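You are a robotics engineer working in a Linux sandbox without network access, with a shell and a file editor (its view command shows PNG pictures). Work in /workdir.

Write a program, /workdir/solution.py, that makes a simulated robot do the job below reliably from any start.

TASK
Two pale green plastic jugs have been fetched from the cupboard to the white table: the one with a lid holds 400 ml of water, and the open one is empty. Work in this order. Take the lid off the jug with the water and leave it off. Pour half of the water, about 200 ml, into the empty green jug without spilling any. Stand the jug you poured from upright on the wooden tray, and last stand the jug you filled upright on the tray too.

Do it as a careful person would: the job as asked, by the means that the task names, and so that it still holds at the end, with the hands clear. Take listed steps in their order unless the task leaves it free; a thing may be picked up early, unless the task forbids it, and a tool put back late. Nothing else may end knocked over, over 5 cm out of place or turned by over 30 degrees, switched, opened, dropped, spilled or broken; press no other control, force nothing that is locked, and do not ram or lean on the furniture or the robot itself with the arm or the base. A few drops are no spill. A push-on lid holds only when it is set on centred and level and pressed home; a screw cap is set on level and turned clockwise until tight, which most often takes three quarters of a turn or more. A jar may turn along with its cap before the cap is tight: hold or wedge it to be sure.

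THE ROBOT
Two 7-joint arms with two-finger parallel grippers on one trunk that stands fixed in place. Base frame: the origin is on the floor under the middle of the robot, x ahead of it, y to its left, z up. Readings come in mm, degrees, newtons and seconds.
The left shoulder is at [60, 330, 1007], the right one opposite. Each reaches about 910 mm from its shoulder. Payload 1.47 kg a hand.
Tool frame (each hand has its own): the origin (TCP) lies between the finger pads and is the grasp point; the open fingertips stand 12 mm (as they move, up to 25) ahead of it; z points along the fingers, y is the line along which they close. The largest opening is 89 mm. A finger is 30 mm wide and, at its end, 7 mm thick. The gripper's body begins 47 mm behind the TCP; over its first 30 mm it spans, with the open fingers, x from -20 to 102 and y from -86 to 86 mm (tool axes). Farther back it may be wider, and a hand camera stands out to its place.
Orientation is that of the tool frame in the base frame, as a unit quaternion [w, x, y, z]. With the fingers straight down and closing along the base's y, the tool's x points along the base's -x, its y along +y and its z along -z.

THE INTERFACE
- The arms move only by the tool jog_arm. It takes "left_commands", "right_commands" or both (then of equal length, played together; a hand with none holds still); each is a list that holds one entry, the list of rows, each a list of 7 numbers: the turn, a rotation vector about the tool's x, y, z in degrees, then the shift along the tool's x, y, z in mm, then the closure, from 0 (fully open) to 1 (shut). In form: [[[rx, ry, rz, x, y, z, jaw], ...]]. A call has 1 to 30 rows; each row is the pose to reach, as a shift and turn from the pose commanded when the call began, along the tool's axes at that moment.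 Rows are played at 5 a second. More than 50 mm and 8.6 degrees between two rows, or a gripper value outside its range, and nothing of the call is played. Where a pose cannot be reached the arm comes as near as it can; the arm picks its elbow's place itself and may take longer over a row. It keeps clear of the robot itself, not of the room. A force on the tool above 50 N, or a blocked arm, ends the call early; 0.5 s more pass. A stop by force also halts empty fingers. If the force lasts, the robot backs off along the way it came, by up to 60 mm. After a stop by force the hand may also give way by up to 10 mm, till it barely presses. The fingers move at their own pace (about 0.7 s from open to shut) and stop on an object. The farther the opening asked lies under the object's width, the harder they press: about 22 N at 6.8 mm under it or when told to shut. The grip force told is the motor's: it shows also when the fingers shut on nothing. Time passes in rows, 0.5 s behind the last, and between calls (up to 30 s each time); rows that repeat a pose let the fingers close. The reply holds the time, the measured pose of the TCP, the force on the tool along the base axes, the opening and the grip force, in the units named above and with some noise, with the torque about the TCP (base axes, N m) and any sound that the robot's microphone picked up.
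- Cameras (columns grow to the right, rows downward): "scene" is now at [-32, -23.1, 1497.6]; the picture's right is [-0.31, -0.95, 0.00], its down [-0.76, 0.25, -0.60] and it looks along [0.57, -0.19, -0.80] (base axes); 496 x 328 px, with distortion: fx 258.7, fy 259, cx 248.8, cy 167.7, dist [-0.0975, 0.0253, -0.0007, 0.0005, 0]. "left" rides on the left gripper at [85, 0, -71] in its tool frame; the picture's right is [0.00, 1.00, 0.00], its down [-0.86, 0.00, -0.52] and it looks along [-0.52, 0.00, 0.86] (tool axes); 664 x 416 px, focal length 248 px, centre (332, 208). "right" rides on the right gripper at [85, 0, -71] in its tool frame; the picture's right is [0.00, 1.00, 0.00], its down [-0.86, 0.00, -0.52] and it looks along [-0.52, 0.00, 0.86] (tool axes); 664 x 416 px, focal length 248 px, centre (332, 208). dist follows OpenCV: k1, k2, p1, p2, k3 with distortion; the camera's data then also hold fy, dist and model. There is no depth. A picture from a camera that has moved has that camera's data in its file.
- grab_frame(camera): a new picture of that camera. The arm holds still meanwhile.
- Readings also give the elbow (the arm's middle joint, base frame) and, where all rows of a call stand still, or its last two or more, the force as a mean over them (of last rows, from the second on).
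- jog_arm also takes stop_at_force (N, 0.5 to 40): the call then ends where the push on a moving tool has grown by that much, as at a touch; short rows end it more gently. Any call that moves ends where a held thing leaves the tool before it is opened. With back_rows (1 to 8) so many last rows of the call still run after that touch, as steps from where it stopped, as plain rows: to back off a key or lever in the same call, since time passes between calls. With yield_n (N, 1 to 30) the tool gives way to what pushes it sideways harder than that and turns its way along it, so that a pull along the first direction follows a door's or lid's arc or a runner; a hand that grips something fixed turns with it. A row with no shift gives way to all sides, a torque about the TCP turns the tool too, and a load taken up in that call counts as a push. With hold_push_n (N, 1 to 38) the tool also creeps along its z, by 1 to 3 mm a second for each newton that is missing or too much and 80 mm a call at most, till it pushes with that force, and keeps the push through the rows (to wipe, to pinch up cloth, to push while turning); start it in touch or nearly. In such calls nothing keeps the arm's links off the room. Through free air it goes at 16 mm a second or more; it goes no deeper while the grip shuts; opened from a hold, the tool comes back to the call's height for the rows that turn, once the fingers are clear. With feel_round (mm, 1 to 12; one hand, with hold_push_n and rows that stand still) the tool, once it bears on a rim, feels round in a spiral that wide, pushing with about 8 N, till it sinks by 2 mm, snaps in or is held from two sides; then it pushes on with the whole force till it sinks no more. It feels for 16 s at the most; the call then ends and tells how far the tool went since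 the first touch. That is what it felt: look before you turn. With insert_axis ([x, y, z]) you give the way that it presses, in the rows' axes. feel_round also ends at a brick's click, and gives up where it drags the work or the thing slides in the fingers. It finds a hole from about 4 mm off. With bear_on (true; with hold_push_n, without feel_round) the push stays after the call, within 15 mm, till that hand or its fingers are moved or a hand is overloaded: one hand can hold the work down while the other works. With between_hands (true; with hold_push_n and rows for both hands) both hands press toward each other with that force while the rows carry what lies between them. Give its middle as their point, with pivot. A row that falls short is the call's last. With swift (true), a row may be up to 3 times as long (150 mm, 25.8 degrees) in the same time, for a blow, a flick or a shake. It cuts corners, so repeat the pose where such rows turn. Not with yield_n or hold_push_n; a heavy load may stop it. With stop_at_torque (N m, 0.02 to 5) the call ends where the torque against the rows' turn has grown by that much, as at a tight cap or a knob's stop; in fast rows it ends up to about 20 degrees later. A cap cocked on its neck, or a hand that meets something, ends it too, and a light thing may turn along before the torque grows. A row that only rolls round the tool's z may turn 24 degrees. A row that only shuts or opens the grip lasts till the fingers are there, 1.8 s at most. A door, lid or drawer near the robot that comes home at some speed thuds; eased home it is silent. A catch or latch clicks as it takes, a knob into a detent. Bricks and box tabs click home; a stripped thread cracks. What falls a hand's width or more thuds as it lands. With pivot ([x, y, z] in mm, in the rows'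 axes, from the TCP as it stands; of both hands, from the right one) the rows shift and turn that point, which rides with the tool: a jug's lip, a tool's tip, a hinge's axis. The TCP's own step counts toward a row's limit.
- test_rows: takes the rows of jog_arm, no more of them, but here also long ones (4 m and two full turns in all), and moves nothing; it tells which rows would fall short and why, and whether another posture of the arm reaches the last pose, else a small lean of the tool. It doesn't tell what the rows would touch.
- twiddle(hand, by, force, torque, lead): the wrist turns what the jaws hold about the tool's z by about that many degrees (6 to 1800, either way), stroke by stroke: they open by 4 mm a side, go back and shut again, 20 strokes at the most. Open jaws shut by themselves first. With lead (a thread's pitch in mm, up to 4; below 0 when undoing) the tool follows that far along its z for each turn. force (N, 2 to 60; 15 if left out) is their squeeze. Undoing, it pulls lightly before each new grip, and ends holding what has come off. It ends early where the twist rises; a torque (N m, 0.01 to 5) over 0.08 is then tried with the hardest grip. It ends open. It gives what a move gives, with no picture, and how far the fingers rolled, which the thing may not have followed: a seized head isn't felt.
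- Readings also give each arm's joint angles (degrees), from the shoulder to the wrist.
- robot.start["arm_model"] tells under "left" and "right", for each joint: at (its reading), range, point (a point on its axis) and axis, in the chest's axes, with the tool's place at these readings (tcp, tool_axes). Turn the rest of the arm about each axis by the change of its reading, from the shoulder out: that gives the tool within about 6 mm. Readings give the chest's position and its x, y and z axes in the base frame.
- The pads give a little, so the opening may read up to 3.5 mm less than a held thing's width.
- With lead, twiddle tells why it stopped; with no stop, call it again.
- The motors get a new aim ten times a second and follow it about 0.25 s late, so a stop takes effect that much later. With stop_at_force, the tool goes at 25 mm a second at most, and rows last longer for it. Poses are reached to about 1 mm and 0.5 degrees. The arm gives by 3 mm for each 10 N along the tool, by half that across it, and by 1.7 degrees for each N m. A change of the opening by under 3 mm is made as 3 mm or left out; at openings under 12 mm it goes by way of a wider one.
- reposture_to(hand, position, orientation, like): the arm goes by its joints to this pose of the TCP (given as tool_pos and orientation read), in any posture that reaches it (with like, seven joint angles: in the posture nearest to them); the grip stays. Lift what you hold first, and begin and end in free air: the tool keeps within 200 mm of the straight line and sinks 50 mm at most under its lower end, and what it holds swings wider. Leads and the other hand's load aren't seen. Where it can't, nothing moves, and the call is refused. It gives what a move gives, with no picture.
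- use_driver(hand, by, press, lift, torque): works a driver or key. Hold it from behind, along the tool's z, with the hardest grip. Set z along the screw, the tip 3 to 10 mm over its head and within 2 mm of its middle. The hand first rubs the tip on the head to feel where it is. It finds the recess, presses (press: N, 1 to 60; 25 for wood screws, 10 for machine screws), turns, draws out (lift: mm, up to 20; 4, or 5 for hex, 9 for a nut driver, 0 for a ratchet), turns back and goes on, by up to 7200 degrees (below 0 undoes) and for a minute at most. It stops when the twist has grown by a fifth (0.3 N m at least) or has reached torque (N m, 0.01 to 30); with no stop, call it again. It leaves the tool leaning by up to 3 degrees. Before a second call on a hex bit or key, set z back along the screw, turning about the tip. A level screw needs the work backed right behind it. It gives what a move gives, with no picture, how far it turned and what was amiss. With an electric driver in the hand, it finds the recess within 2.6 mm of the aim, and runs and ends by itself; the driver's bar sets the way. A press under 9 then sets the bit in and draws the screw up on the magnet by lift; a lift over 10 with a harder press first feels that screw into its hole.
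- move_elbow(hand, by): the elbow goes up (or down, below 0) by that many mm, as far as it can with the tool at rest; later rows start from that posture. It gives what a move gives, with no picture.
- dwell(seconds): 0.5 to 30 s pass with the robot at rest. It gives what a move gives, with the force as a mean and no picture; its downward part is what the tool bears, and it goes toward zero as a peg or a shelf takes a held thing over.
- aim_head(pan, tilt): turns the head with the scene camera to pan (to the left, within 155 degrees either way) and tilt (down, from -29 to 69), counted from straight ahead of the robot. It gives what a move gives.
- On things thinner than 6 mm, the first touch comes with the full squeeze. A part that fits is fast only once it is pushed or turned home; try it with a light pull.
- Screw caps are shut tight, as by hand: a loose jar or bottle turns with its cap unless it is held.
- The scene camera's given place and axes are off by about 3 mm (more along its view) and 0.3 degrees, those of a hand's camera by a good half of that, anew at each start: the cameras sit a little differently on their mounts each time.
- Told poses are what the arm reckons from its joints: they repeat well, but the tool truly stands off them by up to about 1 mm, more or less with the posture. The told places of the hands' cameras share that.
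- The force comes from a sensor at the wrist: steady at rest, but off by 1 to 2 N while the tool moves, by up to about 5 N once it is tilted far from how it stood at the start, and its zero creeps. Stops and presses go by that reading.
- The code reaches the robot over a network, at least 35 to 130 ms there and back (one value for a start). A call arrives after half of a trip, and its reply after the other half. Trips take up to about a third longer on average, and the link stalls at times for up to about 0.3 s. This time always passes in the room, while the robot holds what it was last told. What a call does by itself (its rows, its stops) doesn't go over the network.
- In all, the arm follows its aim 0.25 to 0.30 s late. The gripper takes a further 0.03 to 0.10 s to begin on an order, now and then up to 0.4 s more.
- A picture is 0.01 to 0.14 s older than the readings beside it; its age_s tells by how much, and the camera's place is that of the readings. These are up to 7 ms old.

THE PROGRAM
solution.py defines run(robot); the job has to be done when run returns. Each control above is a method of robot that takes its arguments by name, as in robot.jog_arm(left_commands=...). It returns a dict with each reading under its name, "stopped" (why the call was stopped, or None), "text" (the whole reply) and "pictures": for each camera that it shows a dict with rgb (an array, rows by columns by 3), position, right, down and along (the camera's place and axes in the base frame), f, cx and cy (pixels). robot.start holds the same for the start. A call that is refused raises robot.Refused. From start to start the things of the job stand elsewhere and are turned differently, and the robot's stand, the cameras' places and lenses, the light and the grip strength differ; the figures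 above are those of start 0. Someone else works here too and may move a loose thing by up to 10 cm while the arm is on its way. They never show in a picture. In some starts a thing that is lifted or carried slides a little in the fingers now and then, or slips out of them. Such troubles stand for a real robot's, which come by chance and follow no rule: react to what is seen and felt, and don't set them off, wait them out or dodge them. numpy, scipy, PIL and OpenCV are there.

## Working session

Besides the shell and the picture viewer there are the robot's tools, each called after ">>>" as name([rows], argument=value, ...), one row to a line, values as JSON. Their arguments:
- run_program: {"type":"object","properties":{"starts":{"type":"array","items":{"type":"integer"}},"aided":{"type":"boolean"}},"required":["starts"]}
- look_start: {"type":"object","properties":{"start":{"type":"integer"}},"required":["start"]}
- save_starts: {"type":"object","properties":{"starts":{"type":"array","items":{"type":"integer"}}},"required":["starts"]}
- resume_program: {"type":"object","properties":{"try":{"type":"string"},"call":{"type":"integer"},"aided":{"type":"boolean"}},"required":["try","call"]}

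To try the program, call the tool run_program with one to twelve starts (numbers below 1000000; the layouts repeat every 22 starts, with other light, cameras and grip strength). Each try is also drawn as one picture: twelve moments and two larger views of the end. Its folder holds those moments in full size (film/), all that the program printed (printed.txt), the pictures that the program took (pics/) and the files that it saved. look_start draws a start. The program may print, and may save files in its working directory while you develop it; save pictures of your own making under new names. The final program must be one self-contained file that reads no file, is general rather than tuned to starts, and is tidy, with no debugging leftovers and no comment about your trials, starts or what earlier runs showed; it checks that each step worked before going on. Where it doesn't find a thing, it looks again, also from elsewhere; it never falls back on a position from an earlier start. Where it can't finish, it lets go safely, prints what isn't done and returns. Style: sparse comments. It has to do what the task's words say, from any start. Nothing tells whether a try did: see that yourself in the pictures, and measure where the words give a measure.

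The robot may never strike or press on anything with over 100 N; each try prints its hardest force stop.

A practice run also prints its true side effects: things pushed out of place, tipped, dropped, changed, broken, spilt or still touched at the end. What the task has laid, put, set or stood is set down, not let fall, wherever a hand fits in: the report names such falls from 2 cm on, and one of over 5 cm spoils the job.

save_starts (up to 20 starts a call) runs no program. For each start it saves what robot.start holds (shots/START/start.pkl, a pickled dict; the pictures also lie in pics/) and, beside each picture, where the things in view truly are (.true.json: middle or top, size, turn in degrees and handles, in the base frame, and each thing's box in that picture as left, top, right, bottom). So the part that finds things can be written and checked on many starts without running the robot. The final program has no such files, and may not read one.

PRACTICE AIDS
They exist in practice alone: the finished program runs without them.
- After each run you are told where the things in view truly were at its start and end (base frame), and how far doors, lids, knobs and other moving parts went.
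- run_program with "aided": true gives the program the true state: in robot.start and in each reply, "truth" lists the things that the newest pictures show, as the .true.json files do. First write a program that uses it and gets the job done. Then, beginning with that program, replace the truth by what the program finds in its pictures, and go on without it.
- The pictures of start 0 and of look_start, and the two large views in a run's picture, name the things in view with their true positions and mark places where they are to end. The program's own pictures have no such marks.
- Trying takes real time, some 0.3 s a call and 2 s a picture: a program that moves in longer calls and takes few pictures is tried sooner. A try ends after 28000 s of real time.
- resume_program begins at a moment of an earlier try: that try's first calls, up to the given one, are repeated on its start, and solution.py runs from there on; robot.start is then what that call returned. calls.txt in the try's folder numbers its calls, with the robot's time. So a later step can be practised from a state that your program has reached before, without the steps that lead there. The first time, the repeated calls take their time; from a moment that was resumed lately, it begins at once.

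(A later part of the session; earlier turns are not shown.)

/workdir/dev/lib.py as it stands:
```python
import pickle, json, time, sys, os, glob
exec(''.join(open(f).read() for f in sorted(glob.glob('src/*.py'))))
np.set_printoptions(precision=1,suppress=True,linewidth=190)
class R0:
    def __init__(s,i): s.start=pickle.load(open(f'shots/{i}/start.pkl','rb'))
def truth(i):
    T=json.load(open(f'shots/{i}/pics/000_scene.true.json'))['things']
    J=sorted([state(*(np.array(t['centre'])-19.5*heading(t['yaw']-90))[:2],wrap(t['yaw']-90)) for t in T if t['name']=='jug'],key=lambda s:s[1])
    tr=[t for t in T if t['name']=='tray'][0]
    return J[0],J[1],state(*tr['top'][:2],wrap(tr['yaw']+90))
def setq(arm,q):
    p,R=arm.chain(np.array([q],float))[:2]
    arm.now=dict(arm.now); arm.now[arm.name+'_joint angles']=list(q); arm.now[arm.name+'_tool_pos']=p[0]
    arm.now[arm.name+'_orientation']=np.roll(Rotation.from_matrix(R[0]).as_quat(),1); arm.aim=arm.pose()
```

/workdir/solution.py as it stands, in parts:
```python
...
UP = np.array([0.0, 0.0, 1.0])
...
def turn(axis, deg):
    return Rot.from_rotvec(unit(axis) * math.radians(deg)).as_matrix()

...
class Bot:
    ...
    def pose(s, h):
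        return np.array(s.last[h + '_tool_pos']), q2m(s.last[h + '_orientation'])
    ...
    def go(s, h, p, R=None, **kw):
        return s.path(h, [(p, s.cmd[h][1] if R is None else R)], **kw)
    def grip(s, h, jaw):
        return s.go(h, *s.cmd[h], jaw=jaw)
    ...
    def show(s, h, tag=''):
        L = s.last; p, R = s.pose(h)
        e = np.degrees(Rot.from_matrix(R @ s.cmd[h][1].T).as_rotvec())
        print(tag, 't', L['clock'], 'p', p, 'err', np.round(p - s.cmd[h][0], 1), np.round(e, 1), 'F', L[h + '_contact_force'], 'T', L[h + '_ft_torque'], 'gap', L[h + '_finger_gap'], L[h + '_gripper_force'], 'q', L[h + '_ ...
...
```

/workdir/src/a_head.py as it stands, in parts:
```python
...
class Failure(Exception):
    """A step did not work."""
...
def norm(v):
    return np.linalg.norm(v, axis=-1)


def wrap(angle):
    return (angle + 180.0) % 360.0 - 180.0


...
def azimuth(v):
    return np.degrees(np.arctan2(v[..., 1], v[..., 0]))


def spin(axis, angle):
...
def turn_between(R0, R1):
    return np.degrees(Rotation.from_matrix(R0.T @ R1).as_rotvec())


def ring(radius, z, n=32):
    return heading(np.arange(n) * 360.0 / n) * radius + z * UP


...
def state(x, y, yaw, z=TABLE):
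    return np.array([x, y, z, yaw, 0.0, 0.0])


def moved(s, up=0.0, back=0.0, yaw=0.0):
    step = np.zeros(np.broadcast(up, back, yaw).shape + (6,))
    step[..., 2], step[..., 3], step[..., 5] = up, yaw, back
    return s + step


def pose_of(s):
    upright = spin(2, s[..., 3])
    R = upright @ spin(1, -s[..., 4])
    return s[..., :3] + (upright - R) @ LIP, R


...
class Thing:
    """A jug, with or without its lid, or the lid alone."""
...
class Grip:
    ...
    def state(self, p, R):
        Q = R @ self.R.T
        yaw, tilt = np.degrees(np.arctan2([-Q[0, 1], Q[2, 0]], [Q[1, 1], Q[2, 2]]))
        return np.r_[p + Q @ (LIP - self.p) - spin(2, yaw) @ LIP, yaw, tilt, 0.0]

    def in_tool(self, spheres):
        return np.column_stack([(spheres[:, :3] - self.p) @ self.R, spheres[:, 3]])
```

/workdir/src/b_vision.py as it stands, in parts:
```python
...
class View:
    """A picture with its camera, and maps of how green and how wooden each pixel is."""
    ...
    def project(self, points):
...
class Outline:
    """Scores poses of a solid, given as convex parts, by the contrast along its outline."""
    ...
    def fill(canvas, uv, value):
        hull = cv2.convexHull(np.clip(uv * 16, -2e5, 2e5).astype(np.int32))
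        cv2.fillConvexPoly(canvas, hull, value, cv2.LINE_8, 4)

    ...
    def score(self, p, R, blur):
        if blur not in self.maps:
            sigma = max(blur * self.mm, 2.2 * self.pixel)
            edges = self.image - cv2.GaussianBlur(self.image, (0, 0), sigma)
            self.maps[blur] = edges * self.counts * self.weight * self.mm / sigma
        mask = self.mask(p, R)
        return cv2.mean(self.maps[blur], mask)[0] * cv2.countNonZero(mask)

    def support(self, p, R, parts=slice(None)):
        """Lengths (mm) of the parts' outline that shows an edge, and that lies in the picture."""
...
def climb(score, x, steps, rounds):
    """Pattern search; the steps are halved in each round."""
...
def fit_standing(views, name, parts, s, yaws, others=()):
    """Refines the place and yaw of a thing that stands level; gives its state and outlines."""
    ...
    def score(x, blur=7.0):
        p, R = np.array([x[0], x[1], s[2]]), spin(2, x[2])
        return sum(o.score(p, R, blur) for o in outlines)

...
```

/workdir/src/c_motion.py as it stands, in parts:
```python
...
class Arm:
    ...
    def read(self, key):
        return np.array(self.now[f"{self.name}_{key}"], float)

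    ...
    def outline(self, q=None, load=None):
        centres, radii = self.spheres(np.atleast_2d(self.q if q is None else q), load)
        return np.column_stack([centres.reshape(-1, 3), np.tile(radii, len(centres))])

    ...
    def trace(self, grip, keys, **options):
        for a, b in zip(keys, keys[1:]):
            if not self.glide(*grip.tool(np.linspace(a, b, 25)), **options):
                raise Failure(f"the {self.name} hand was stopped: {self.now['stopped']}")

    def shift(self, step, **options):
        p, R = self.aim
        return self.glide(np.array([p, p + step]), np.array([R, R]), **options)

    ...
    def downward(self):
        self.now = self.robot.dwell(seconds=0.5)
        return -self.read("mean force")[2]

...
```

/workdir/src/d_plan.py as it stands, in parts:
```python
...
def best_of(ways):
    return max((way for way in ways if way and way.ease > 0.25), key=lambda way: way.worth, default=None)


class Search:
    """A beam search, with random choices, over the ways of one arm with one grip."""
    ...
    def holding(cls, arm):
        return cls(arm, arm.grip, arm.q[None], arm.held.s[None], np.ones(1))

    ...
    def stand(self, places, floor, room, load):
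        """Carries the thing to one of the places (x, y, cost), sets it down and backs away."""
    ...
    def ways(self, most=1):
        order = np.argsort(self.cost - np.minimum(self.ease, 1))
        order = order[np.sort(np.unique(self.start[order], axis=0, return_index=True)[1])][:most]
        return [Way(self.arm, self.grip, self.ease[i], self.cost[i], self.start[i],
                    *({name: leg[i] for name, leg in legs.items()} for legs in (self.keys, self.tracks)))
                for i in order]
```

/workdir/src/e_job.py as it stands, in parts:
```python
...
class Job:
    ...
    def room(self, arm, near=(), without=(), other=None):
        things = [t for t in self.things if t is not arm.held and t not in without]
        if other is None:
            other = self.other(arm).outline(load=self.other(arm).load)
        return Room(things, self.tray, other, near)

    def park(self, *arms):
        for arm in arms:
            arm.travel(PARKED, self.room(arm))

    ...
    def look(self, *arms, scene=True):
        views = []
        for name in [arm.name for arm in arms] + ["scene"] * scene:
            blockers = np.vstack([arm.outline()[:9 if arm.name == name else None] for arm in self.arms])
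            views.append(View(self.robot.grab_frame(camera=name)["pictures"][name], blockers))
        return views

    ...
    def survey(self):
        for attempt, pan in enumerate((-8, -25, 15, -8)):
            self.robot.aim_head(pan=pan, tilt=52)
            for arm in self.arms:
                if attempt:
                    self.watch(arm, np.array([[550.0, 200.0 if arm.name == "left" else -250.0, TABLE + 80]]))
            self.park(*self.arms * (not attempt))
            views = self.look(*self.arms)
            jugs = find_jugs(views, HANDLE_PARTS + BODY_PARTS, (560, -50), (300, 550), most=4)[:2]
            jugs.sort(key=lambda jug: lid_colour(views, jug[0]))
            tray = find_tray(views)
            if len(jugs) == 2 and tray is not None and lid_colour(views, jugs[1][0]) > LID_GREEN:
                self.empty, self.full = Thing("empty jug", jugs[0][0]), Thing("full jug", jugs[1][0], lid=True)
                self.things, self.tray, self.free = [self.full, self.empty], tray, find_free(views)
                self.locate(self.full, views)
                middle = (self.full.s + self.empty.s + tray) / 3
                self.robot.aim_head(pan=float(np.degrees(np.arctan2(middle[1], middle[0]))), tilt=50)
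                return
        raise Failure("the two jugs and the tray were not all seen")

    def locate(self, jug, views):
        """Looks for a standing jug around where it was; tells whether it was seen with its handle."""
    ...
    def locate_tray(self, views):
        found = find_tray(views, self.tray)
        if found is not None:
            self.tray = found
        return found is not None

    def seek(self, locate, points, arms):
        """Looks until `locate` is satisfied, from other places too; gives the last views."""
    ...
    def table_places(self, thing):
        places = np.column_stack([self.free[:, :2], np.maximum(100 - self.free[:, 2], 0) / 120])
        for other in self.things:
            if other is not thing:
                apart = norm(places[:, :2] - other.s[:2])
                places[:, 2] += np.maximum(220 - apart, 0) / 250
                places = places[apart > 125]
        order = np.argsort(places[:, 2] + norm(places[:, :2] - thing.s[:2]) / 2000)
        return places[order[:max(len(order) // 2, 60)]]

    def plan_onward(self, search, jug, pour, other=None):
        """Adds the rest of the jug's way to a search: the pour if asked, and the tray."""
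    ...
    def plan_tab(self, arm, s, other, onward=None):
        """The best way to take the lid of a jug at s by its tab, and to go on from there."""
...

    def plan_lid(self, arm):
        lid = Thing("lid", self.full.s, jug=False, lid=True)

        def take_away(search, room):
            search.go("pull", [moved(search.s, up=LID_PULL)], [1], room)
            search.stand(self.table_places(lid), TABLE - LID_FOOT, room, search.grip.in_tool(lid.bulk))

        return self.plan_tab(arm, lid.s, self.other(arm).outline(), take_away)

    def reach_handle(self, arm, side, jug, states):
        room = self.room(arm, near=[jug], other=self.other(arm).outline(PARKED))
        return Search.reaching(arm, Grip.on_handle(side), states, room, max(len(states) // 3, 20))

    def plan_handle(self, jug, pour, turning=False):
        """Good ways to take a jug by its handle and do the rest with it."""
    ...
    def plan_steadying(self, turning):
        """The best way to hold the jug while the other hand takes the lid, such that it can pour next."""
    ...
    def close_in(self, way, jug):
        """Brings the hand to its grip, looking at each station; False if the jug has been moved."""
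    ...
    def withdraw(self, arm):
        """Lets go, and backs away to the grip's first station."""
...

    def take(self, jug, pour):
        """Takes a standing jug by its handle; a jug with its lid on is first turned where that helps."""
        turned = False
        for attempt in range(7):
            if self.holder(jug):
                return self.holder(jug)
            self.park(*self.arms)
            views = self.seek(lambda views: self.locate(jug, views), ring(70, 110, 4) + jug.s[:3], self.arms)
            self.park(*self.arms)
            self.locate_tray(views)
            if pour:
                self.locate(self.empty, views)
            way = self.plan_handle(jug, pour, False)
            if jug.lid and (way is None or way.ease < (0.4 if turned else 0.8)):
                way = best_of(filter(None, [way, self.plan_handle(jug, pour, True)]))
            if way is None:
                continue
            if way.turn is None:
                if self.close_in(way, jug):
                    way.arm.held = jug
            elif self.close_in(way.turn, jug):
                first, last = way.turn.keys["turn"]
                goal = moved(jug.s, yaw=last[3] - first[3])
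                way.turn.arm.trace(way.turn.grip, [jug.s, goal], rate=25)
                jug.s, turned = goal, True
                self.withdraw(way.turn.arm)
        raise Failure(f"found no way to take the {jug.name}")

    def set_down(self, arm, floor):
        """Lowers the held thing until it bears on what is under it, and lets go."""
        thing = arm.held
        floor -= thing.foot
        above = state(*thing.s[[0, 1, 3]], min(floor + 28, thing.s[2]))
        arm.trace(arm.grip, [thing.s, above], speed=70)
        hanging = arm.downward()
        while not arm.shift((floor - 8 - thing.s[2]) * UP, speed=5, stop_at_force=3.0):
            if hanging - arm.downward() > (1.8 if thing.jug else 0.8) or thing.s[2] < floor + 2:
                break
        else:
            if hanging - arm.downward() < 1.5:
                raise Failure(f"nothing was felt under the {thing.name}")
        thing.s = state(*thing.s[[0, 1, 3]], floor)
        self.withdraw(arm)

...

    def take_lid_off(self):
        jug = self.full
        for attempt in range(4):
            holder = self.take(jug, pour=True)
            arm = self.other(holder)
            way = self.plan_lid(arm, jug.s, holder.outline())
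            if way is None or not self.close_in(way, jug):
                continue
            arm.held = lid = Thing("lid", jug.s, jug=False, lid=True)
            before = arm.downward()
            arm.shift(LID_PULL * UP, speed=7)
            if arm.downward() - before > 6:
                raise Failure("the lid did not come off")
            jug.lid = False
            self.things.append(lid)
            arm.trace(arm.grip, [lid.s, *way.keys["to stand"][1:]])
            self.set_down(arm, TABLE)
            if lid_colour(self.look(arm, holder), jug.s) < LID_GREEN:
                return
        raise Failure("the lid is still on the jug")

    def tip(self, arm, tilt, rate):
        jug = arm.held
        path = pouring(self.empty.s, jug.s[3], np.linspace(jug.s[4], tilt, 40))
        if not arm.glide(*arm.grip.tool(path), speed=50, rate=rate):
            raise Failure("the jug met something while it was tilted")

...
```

```bash
cd /workdir && python3 - <<'E'
p='src/e_job.py'; s=open(p).read()
old=s[s.index('    def plan_lid('):s.index('    def reach_handle(')]
new='''    def plan_lid(self, arm):
        lid, holder = Thing("lid", self.full.s, jug=False, lid=True), self.other(arm).outline()

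        def take_away(search, room):
            search.go("pull", [moved(search.s, up=LID_PULL)], [1], room)
            search.stand(self.table_places(lid), TABLE - LID_FOOT, room, search.grip.in_tool(lid.bulk))

        return self.plan_tab(arm, lid.s, holder, take_away) or self.plan_tab(arm, lid.s, holder)

'''
s=s.replace(old,new)
old=s[s.index('    def take(self'):s.index('    def set_down(')]
new='''    def refresh(self, jug):
        """With both hands clear, finds the jug again and notes what else has been moved."""
        self.park(*self.arms)
        views = self.seek(lambda views: self.locate(jug, views), ring(70, 110, 4) + jug.s[:3], self.arms)
        self.locate_tray(views)
        self.locate(self.empty if jug is self.full else self.full, views)
        self.park(*self.arms)

    def take(self, jug, pour):
        for attempt in range(5):
            if self.holder(jug):
                break
            self.refresh(jug)
            way = best_of(self.plan_handle(jug, pour))
            if way and self.close_in(way, jug):
                way.arm.held = jug
        if not self.holder(jug):
            raise Failure(f"found no way to take the {jug.name}")
        return self.holder(jug)

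    def steady(self):
        """Holds the lidded jug by its handle, after turning it by the tab where that helps."""
        jug = self.full
        for attempt in range(5):
            self.refresh(jug)
            way = self.plan_steadying(False)
            if way is None or way.ease < 0.8:
                way = best_of([way, self.plan_steadying(True)])
            if way and way.turn:
                if not self.close_in(way.turn, jug):
                    continue
                first, last = way.turn.keys["turn"]
                goal = moved(jug.s, yaw=last[3] - jug.s[3] - 360 * round((first[3] - jug.s[3]) / 360))
                way.turn.arm.trace(way.turn.grip, [jug.s, goal], rate=25)
                jug.s = goal
                self.withdraw(way.turn.arm)
                self.park(way.turn.arm)
            if way and self.close_in(way, jug):
                way.arm.held = jug
                return way.arm
        raise Failure("found no way to hold the full jug")

    def put_on_table(self, arm):
        thing, other = arm.held, self.other(arm)
        for attempt in range(3):
            search = Search.holding(arm)
            search.stand(self.table_places(thing), TABLE - thing.foot, self.room(arm), arm.load)
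            way = best_of(search.ways())
            if way:
                arm.trace(arm.grip, way.keys["to stand"])
                return self.set_down(arm, TABLE)
            self.withdraw(other)
            self.park(other)
        raise Failure(f"found no place for the {thing.name}")

'''
s=s.replace(old,new)
old=s[s.index('    def take_lid_off('):s.index('    def tip(')]
new='''    def take_lid_off(self):
        jug = self.full
        holder = self.steady()
        arm = self.other(holder)
        way = self.plan_lid(arm)
        if way is None or not self.close_in(way, jug):
            raise Failure("found no way to the lid")
        arm.held = lid = Thing("lid", jug.s, jug=False, lid=True)
        before = arm.downward()
        arm.shift(LID_PULL * UP, speed=7)
        if arm.downward() - before > 6:
            raise Failure("the lid did not come off")
        jug.lid = False
        self.things.append(lid)
        self.put_on_table(arm)
        self.park(arm)
        if lid_colour(self.look(arm, holder), jug.s) > LID_GREEN:
            raise Failure("the lid is still on the jug")
        if holder.held:
            way = best_of(self.plan_onward(Search.holding(holder), jug, True).ways())
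            if way is None or way.ease < 0.7:
                self.withdraw(holder)

'''
s=s.replace(old,new)
s=s.replace('''        order = np.argsort(places[:, 2] + norm(places[:, :2] - thing.s[:2]) / 2000)
        return places[order[:max(len(order) // 2, 60)]]
''','''        return places[places[:, 2] <= np.median(places[:, 2]) + 0.02]
''')
s=s.replace("pan=float(np.degrees(np.arctan2(middle[1], middle[0])))","pan=float(azimuth(middle))")
open(p,'w').write(s)
E
cat > dev/spy.py <<'E'


# ======== DEV ========
import functools, time as _t
np.set_printoptions(precision=1, suppress=True, linewidth=200)
_S = {"truth": [], "clock": 0, "n": 0}

class _Spy:
    def __init__(s, r): s._r = r; s.start = r.start; s.Refused = r.Refused
    def __getattr__(s, name):
        f = getattr(s._r, name)
        def g(**kw):
            _S["n"] += 1
            try: out = f(**kw)
            except s.Refused as e:
                print("   REFUSED", name, str(e)[:200]); raise
            _S["clock"] = out.get("clock", _S["clock"])
            if out.get("truth"): _S["truth"] = out["truth"]
            if out.get("stopped"): print("   stop", _S["n"], name, out["stopped"][:150], out.get("left_contact_force"), out.get("right_contact_force"))
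            snd = {k: v for k, v in out.items() if ("sound" in k or "heard" in k or "micro" in k) and v}
            if snd: print("   SOUND", _S["n"], snd)
            return out
        return g

def _tr(thing):
    J = [t for t in _S["truth"] if t["name"] == ("jug" if thing.jug else "jug lid")]
    if not J: return ""
    p, Q = pose_of(thing.s); c = p + Q @ ([19.5, 0, 86.5] if thing.jug else [0, 0, 172.5])
    t = min(J, key=lambda t: norm(np.array(t["centre"]) - c))
    return f"err {c - t['centre']} yaw {wrap(thing.s[3] - t['yaw'] + 90):.0f} tilt {t['tilt']}"

def _wrap(cls, name, show):
    f = getattr(cls, name)
    @functools.wraps(f)
    def g(self, *a, **k):
        out = f(self, *a, **k)
        print(f"[{_S['n']} {_S['clock']:.0f}s] {name}:", show(self, out, *a, **k), flush=True)
        return out
    setattr(cls, name, g)

def _d(w): return "None" if w is None else f"{w.arm.name[0]}{int(np.sign(w.grip.R[1,2])):+d} e{w.ease:.2f} c{w.cost:.2f} {list(w.keys)} yaw {wrap(w.keys['in'][-1][3]):.0f}"
def _tt(j):
    t = [t for t in _S["truth"] if t["name"] == "tray"]
    return f"err {j.tray[:2] - t[0]['top'][:2]} {wrap(j.tray[3] - t[0]['yaw'] - 90):.0f}" if t else ""
_wrap(Job, "survey", lambda j, o: (j.full.s[[0, 1, 3]], _tr(j.full), j.empty.s[[0, 1, 3]], _tr(j.empty), j.tray[[0, 1, 3]], _tt(j), len(j.free)))
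_wrap(Job, "locate", lambda j, o, jug, v: f"{jug.name} {o} {len(v)}v {jug.s[[0, 1, 3]]} {_tr(jug)}")
_wrap(Job, "locate_tray", lambda j, o, v: f"{o} {j.tray[[0, 1, 3]]} {_tt(j)}")
_wrap(Job, "plan_steadying", lambda j, o, t: _d(o))
_wrap(Job, "plan_lid", lambda j, o, a: _d(o))
_wrap(Job, "close_in", lambda j, o, w, jug: f"{o} {_d(w)} gap {w.arm.read('finger_gap')} {w.arm.read('gripper_force')} F {w.arm.read('contact_force')}")
_wrap(Job, "check_grip", lambda j, o, a, v: f"{a.grip.p} {_S['fit']} {a.held.s} {_tr(a.held)}")
_wrap(Job, "set_down", lambda j, o, a, f: "")
_wrap(Job, "tip", lambda j, o, a, t, r: f"{t:.1f} poured {j.poured:.0f} of {j.water:.0f} lag {j.lag:.1f} q {a.q}")
_wrap(Job, "watch", lambda j, o, a, *r: f"{a.name} {a.pose()[0]}")
_wrap(Arm, "weigh", lambda a, o, n: f"{a.name} {o:.2f}")
_wrap(Arm, "downward", lambda a, o: f"{a.name} {o:.2f} z {a.held.s[2] if a.held else 0:.1f}")
_fh = fit_held
def fit_held(views, p, R, grip, *a):
    g, sup = _fh(views, p, R, grip, *a); _S["fit"] = f"fit {g.p - grip.p} {turn_between(grip.R, g.R)} sup {sup:.2f}"; return g, sup
_lc = lid_colour
def lid_colour(v, s):
    o = _lc(v, s); print(f"   lid_colour {o:.2f}"); return o
_run = run
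def run(robot):
    _run(_Spy(robot))
E
cat > dev/build.sh <<'E'
#!/bin/bash
cd /workdir; cat src/*.py "$@" > solution.py; python3 -m py_compile solution.py && wc -l solution.py
E
chmod +x dev/build.sh; dev/build.sh dev/spy.py
```

```text
1362 solution.py
```

>>> run_program(starts=[0], aided=true)

```text
start 0: the program crashed; ended at 229 s after 130 calls; force stops 0; side effects: none; picture: runs/013_start0/film.png
truly, at the start (base frame, mm): jug middle [570.0, -325.0, 797.0], turned -30.0 degrees; jug middle [584.0, -99.0, 797.0], turned 176.0 degrees; tray top [820.0, -158.0, 719.0], turned -90.0 degrees; jug lid middle [580.0, -308.0, 882.0], turned -30.0 degrees
truly, at the end (base frame, mm): jug middle [563.0, -315.0, 797.0], turned -70.0 degrees; jug middle [584.0, -99.0, 797.0], turned 176.0 degrees; tray top [820.0, -158.0, 719.0], turned -90.0 degrees; jug lid middle [581.0, -308.0, 882.0], turned -70.0 degrees
 ] err [-3.5  4.5] 1
[60 114s] locate: empty jug True 3v [ 584. -117.   90.] err [ 0.   1.5 -0.5] yaw 4 tilt 0
[60 114s] plan_steadying: l+1 e1.00 c0.33 ['in', 'to pour', 'pour', 'to stand', 'down', 'out'] yaw -159
[75 140s] locate: full jug True 2v [ 586. -307. -160.] err [ 4.7  1.3 -0.5] yaw 0 tilt 0
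[77 143s] locate: full jug False 1v [ 586. -307. -160.] err [ 4.7  1.3 -0.5] yaw 0 tilt 0
[80 148s] close_in: False l+1 e1.00 c0.33 ['in', 'to pour', 'pour', 'to stand', 'down', 'out'] yaw -159 gap 23.5 0.0 F [1.  0.3 3.7]
[85 155s] locate: full jug True 3v [ 583. -307. -159.] err [ 1.8  1.  -0.5] yaw 1 tilt 0
[85 155s] locate_tray: True [ 816.5 -153.5    1. ] err [-3.5  4.5] 1
[85 155s] locate: empty jug True 3v [ 584. -117.   90.] err [ 0.   1.5 -0.5] yaw 4 tilt 0
[85 155s] plan_steadying: l+1 e1.00 c0.35 ['in', 'to pour', 'pour', 'to stand', 'down', 'out'] yaw -159
[100 179s] locate: full jug True 2v [ 586.5 -307.  -160. ] err [ 5.2  1.3 -0.5] yaw 0 tilt 0
[102 182s] locate: full jug False 1v [ 586.5 -307.  -160. ] err [ 5.2  1.3 -0.5] yaw 0 tilt 0
[105 188s] close_in: False l+1 e1.00 c0.35 ['in', 'to pour', 'pour', 'to stand', 'down', 'out'] yaw -159 gap 23.5 0.0 F [0.9 0.7 3.4]
[110 193s] locate: full jug True 3v [ 583. -307. -159.] err [ 1.8  1.  -0.5] yaw 1 tilt 0
[110 193s] locate_tray: True [ 815.5 -153.5    1. ] err [-4.5  4.5] 1
[110 193s] locate: empty jug True 3v [ 584.  -117.    89.5] err [ 0.2  1.5 -0.5] yaw 4 tilt 0
[110 193s] plan_steadying: l+1 e0.97 c0.44 ['in', 'to pour', 'pour', 'to stand', 'down', 'out'] yaw -159
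[125 220s] locate: full jug True 2v [ 586. -307. -160.] err [ 4.7  1.3 -0.5] yaw 0 tilt 0
[127 223s] locate: full jug False 1v [ 586. -307. -160.] err [ 4.7  1.3 -0.5] yaw 0 tilt 0
[130 229s] close_in: False l+1 e0.97 c0.44 ['in', 'to pour', 'pour', 'to stand', 'down', 'out'] yaw -159 gap 23.5 0.1 F [0.8 0.7 3.7]
Traceback (most recent call last):
  File "solution.py", line 1362, in run
    _run(_Spy(robot))
    ~~~~^^^^^^^^^^^^^
  File "solution.py", line 1297, in run
    step()
    ~~~~^^
  File "solution.py", line 1217, in take_lid_off
    holder = self.steady()
  File "solution.py", line 1159, in steady
    raise Failure("found no way to hold the full jug")
<run_path>.Failure: found no way to hold the full jug
```

```bash
cd /workdir && head -30 runs/013_start0/printed.txt | cut -c1-250; ls runs/013_start0/pics | grep png; cat dev/mont.py
```

```text
   lid_colour 0.20
   lid_colour 0.08
   lid_colour 0.20
[9 17s] locate: full jug True 3v [ 582.5 -307.  -121. ] err [ 2.5  1.3 -0.5] yaw -1 tilt 0
[10 23s] survey: (array([ 582.5, -307. , -121. ]), 'err [ 2.5  1.3 -0.5] yaw -1 tilt 0', array([ 584. , -116.5,   90. ]), 'err [ 0.   2.  -0.5] yaw 4 tilt 0', array([ 817., -154.,    1.]), 'err [-3.  4.] 1', 1658)
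[13 23s] locate: full jug True 3v [ 582.5 -307.  -121. ] err [ 2.5  1.3 -0.5] yaw -1 tilt 0
[13 23s] locate_tray: True [ 815.5 -153.     1. ] err [-4.5  5. ] 1
[13 23s] locate: empty jug True 3v [ 584.  -116.5   90. ] err [ 0.   2.  -0.5] yaw 4 tilt 0
[13 23s] plan_steadying: l+1 e0.70 c0.44 ['in'] yaw -121
[13 23s] plan_steadying: l+1 e1.00 c0.47 ['in', 'to pour', 'pour', 'to stand', 'down', 'out'] yaw -164
[18 46s] locate: full jug True 2v [ 581.5 -308.  -120.5] err [ 1.6  0.2 -0.5] yaw -0 tilt 0
[20 49s] locate: full jug True 1v [ 581.5 -308.  -120. ] err [ 1.8  0.1 -0.5] yaw 0 tilt 0
[22 52s] close_in: True r+0 e1.00 c0.08 ['in', 'turn'] yaw -121 gap 10.5 21.8 F [-0.2 -0.9  0. ]
[33 70s] locate: full jug True 2v [ 586.5 -307.5 -160.5] err [ 5.1  1.  -0.5] yaw -0 tilt 0
[35 73s] locate: full jug False 1v [ 586.5 -307.5 -160.5] err [ 5.1  1.  -0.5] yaw -0 tilt 0
[38 79s] close_in: False l+1 e1.00 c0.47 ['in', 'to pour', 'pour', 'to stand', 'down', 'out'] yaw -164 gap 23.5 0.0 F [0.9 0.5 3.8]
[44 85s] locate: full jug True 3v [ 583.  -306.5 -159. ] err [ 1.8  1.5 -0.5] yaw 1 tilt 0
[44 85s] locate_tray: True [ 816.5 -154.     0.5] err [-3.5  4. ] 0
[44 85s] locate: empty jug True 3v [ 584. -117.   90.] err [ 0.   1.5 -0.5] yaw 4 tilt 0
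[44 85s] plan_steadying: l+1 e1.00 c0.35 ['in', 'to pour', 'pour', 'to stand', 'down', 'out'] yaw -159
[49 99s] locate: full jug True 2v [ 586.5 -307.5 -160. ] err [ 5.2  0.8 -0.5] yaw 0 tilt 0
[51 102s] locate: full jug True 1v [ 589.5 -315.  -338.5] err [44.6  7.1 -0.5] yaw -178 tilt 0
[54 108s] close_in: False l+1 e1.00 c0.35 ['in', 'to pour', 'pour', 'to stand', 'down', 'out'] yaw -159 gap 23.5 0.1 F [1.5 0.6 3.6]
[60 114s] locate: full jug True 3v [ 583. -307. -159.] err [ 1.8  1.  -0.5] yaw 1 tilt 0
[60 114s] locate_tray: True [ 816.5 -153.5    1. ] err [-3.5  4.5] 1
[60 114s] locate: empty jug True 3v [ 584. -117.   90.] err [ 0.   1.5 -0.5] yaw 4 tilt 0
[60 114s] plan_steadying: l+1 e1.00 c0.33 ['in', 'to pour', 'pour', 'to stand', 'down', 'out'] yaw -159
[75 140s] locate: full jug True 2v [ 586. -307. -160.] err [ 4.7  1.3 -0.5] yaw 0 tilt 0
[77 143s] locate: full jug False 1v [ 586. -307. -160.] err [ 4.7  1.3 -0.5] yaw 0 tilt 0
[80 148s] close_in: False l+1 e1.00 c0.33 ['in', 'to pour', 'pour', 'to stand', 'down', 'out'] yaw -159 gap 23.5 0.0 F [1.  0.3 3.7]
000_left.png
000_right.png
000_scene.png
009_left.png
010_right.png
011_scene.png
014_left.png
015_right.png
016_scene.png
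021_right.png
022_scene.png
024_right.png
040_left.png
041_scene.png
043_left.png
052_left.png
053_right.png
054_scene.png
059_left.png
060_scene.png
062_left.png
071_left.png
072_right.png
073_scene.png
090_left.png
091_scene.png
093_left.png
100_left.png
101_right.png
102_scene.png
118_left.png
119_scene.png
121_left.png
128_left.png
129_right.png
130_scene.png
146_left.png
147_scene.png
149_left.png
import sys,cv2,numpy as np
out=sys.argv[1]; cols=int(sys.argv[2]); sc=float(sys.argv[3])
ims=[]
for f in sys.argv[4:]:
    im=cv2.imread(f); g=np.percentile(im,97); im=np.clip(im*(220/g),0,255).astype(np.uint8)
    im=cv2.resize(im,(int(664*sc),int(416*sc)),interpolation=cv2.INTER_CUBIC)
    cv2.putText(im,'/'.join(f.split('/')[-3::2]),(5,15),0,0.5,(0,255,255),1); ims.append(im)
while len(ims)%cols: ims.append(ims[0]*0)
cv2.imwrite(out,np.vstack([np.hstack(ims[i:i+cols]) for i in range(0,len(ims),cols)]))
```

View /workdir/runs/013_start0/film.png

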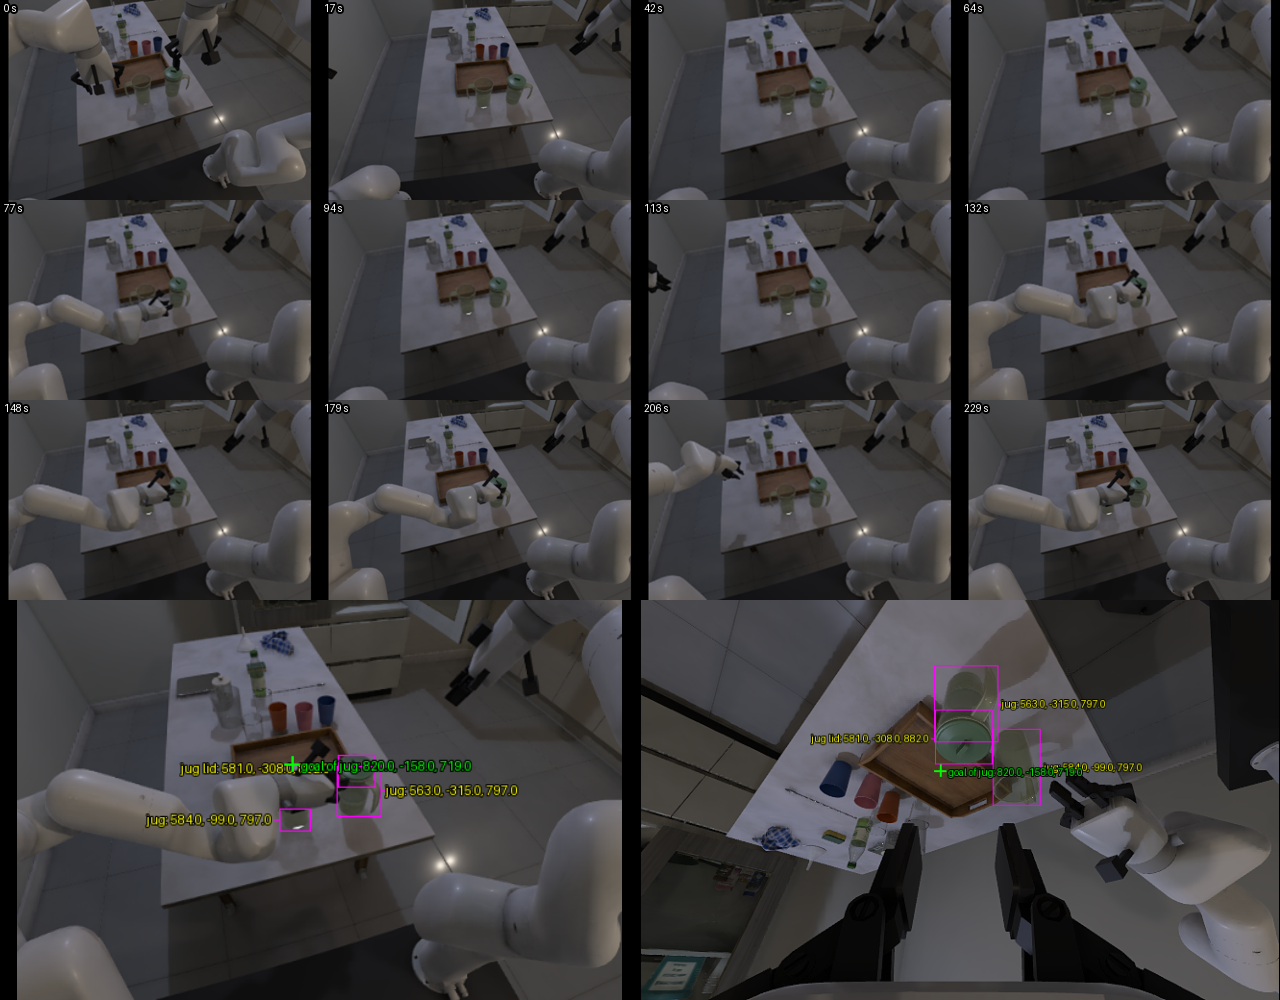

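```bash
cd /workdir && P=runs/013_start0/pics; python3 dev/mont.py /tmp/m.png 2 1 $P/009_left.png $P/010_right.png $P/021_right.png $P/024_right.png $P/040_left.png $P/043_left.png
```

```text
(no output)
```

View /tmp/m.png

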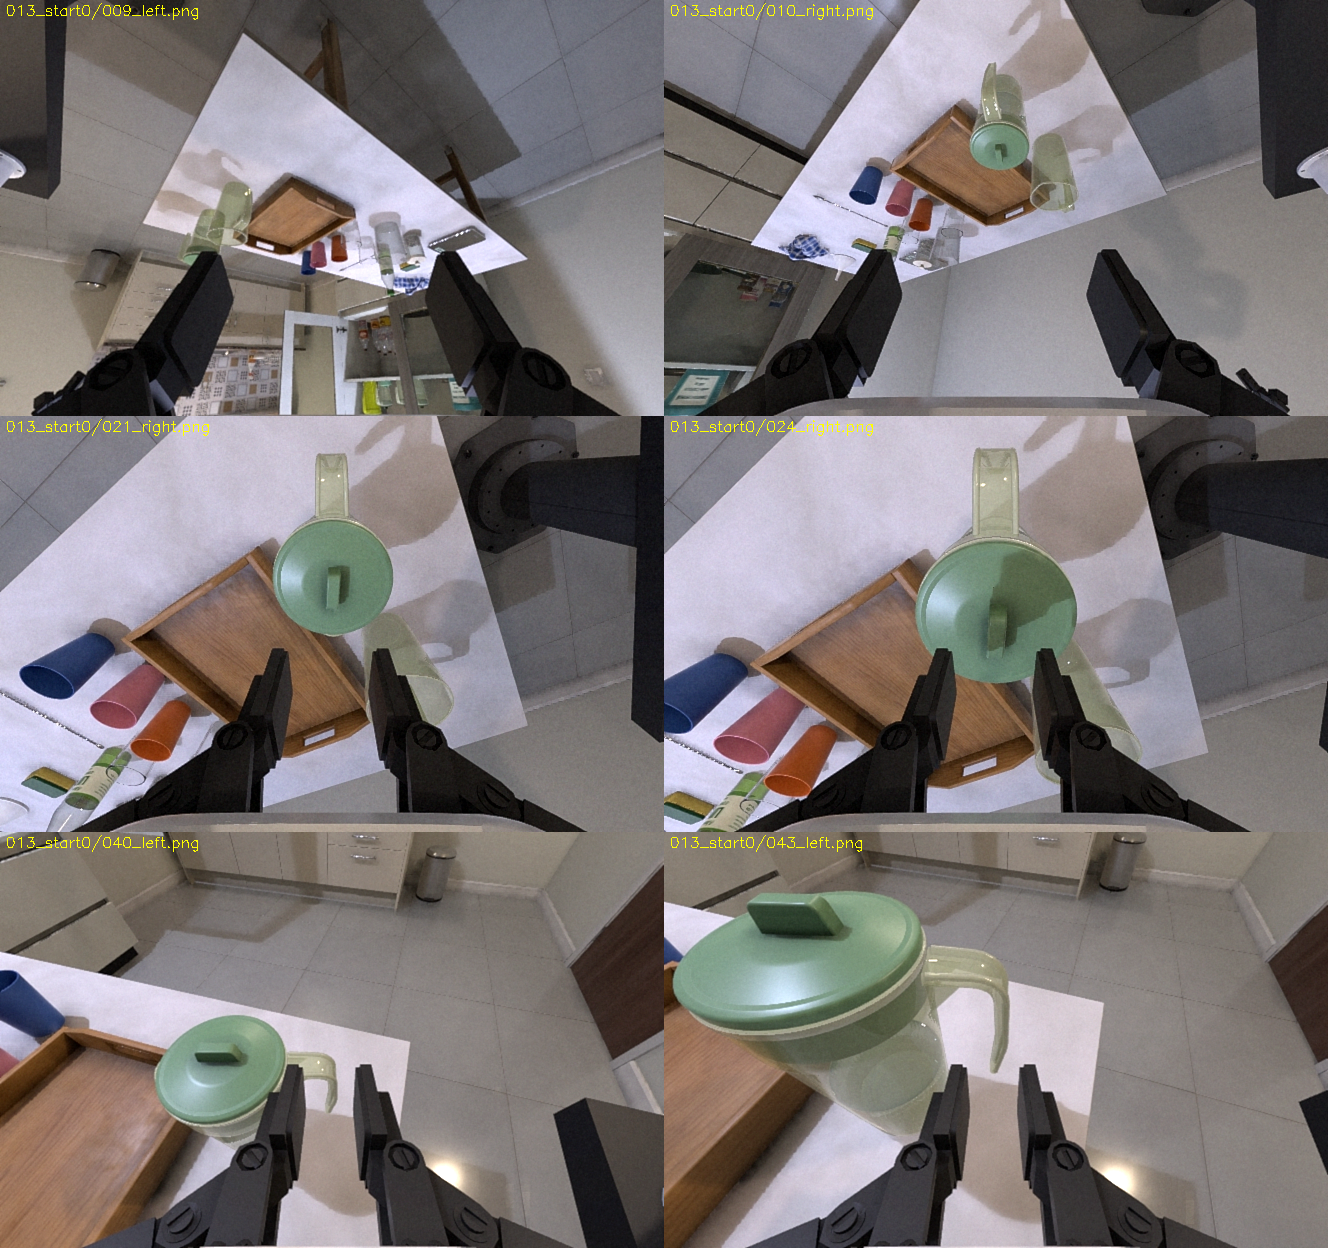

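```bash
cd /workdir && cat >> dev/lib.py <<'E'
def load(png):
    c=json.load(open(png[:-4]+'.json')); c['rgb']=cv2.imread(png)[...,::-1].copy(); return c
def overlay(v,parts,p,R,base=None,col=(0,0,255)):
    im=np.ascontiguousarray(np.clip(v.cam['rgb'][...,::-1]*(220/np.percentile(v.cam['rgb'],97)),0,255).astype(np.uint8)) if base is None else base
    m=np.zeros(im.shape[:2],np.uint8)
    for part in parts: Outline.fill(m,v.project(part@R.T+p),1)
    im[m>cv2.erode(m,None)]=col
    return im
def gray(x): return cv2.cvtColor((np.clip(x,0,1)*255).astype(np.uint8),cv2.COLOR_GRAY2BGR)
E
cat runs/013_start0/pics/043_left.json; python3 - <<'E'
exec(open('dev/lib.py').read())
ims=[]
s=state(581.3,-308.2,-160); parts=HANDLE_PARTS+BODY_PARTS+LID_PARTS
for n in ('040_left','043_left'):
    v=View(load(f'runs/013_start0/pics/{n}.png'))
    f,val,o=fit_standing([v],'plastic',parts,s,np.arange(0,360,10))
    print(f,val,o[0].support(*pose_of(f),slice(8,None)),o[0].support(*pose_of(f),slice(8)),[o[0].score(*pose_of(s),b) for b in (7,2.5)],o[0].support(*pose_of(s),slice(8,None)))
    ims.append(np.hstack([overlay(v,parts,*pose_of(s)),overlay(v,parts,*pose_of(f),gray(v.plastic))]))
cv2.imwrite('/tmp/m.png',np.vstack(ims))
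E
```

```text
{"position": [460.6, -231.3, 959.6], "right": [-0.9433, -0.3322, 0.0008], "down": [-0.2668, 0.7562, -0.5976], "along": [0.1979, -0.5638, -0.8018], "f": 248.5, "cx": 332.0, "cy": 208.0, "age_s": 0.037}[ 586.3 -307.2  710.  -160.     0.     0. ] 68.2230457352792 [366.4 522.6] [100.8 200.9] [93.77514717973348, 50.42674472483831] [222.4 519.6]
[ 580.8 -305.2  710.  -154.5    0.     0. ] 99.74379938142927 [340.  604.1] [247.9 247.9] [156.38165129509335, 78.16670475067498] [301.4 602. ]
```

View /tmp/m.png

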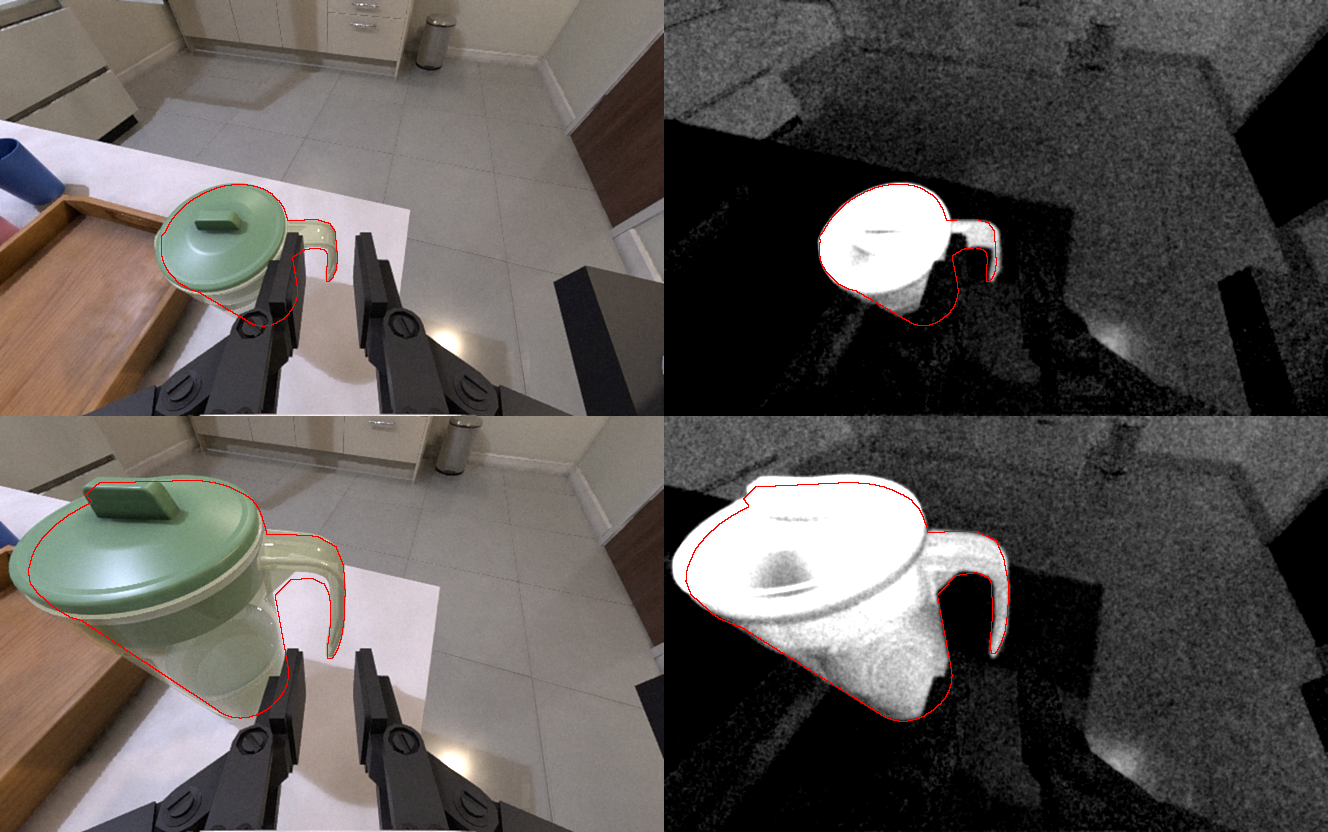

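```bash
cd /workdir && python3 - <<'E'
exec(open('dev/lib.py').read())
from scipy.optimize import minimize
names=['040_left','043_left','059_left','062_left','090_left','093_left']
V=[View(load(f'runs/013_start0/pics/{n}.png')) for n in names]
VR=[View(load(f'runs/013_start0/pics/{n}.png')) for n in ('021_right','024_right')]
def parts(x):
    r,z0,z1,r2,z2,rb,rt=x[:7]
    body=[np.vstack([ring(rb-2,0),ring(rb,4),ring(rt,168)]),BODY_PARTS[1]]
    return HANDLE_PARTS+body+[np.vstack([ring(r,z0),ring(r,z1),ring(r2,z2),ring(20,max(z2,184))]),box(16,5.5,183,198)]
x0=np.r_[52.5,173,177,49,180,42.5,51.5, 581.3,-308.2,710,-160, 580,-308,-120]
O=[Outline(v,v.plastic,parts(x0),*pose_of(state(581,-308,-160)),45) for v in V[:2]]; OR=[Outline(v,v.plastic,parts(x0),*pose_of(state(581,-308,-120)),45) for v in VR]
def sc(x,b):
    P=np.vstack(parts(x)); t=0
    for o in O: o.points=P; t+=o.score(x[7:10],spin(2,x[10]),b)
    for o in OR: o.points=P; t+=o.score(np.r_[x[11:13],710],spin(2,x[13]),b)
    return t
x=x0
for b,st in ((7,2),(2.5,1),(2.5,1)):
    x,val=climb(lambda x:sc(x,b),x,np.full(14,st),3); print(x,val)
ims=[overlay(V[1],parts(x),x[7:10],spin(2,x[10]))[40:330,:400],overlay(VR[1],parts(x),np.r_[x[11:13],710],spin(2,x[13]))[10:300,130:530]]
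raw=[overlay(V[1],[],x[7:10],spin(2,x[10]))[40:330,:400],overlay(VR[1],[],np.r_[x[11:13],710],spin(2,x[13]))[10:300,130:530]]
cv2.imwrite('/tmp/m.png',cv2.resize(np.vstack([np.hstack(ims),np.hstack(raw)]),None,fx=1.8,fy=1.8,interpolation=cv2.INTER_CUBIC))
E
```

```text
[  52.5  174.   180.    50.   182.    39.5   52.   581.3 -305.2  712.  -157.   580.5 -309.  -120. ] 673.9148273862986
[  52.5  175.   180.2   50.   182.    41.2   52.5  581.3 -305.4  712.  -157.2  580.5 -309.  -120. ] 504.05299631828325
[  52.5  175.   180.2   49.8  182.    41.2   52.5  581.3 -305.4  712.  -158.2  580.5 -309.  -120. ] 505.2321242965524
```

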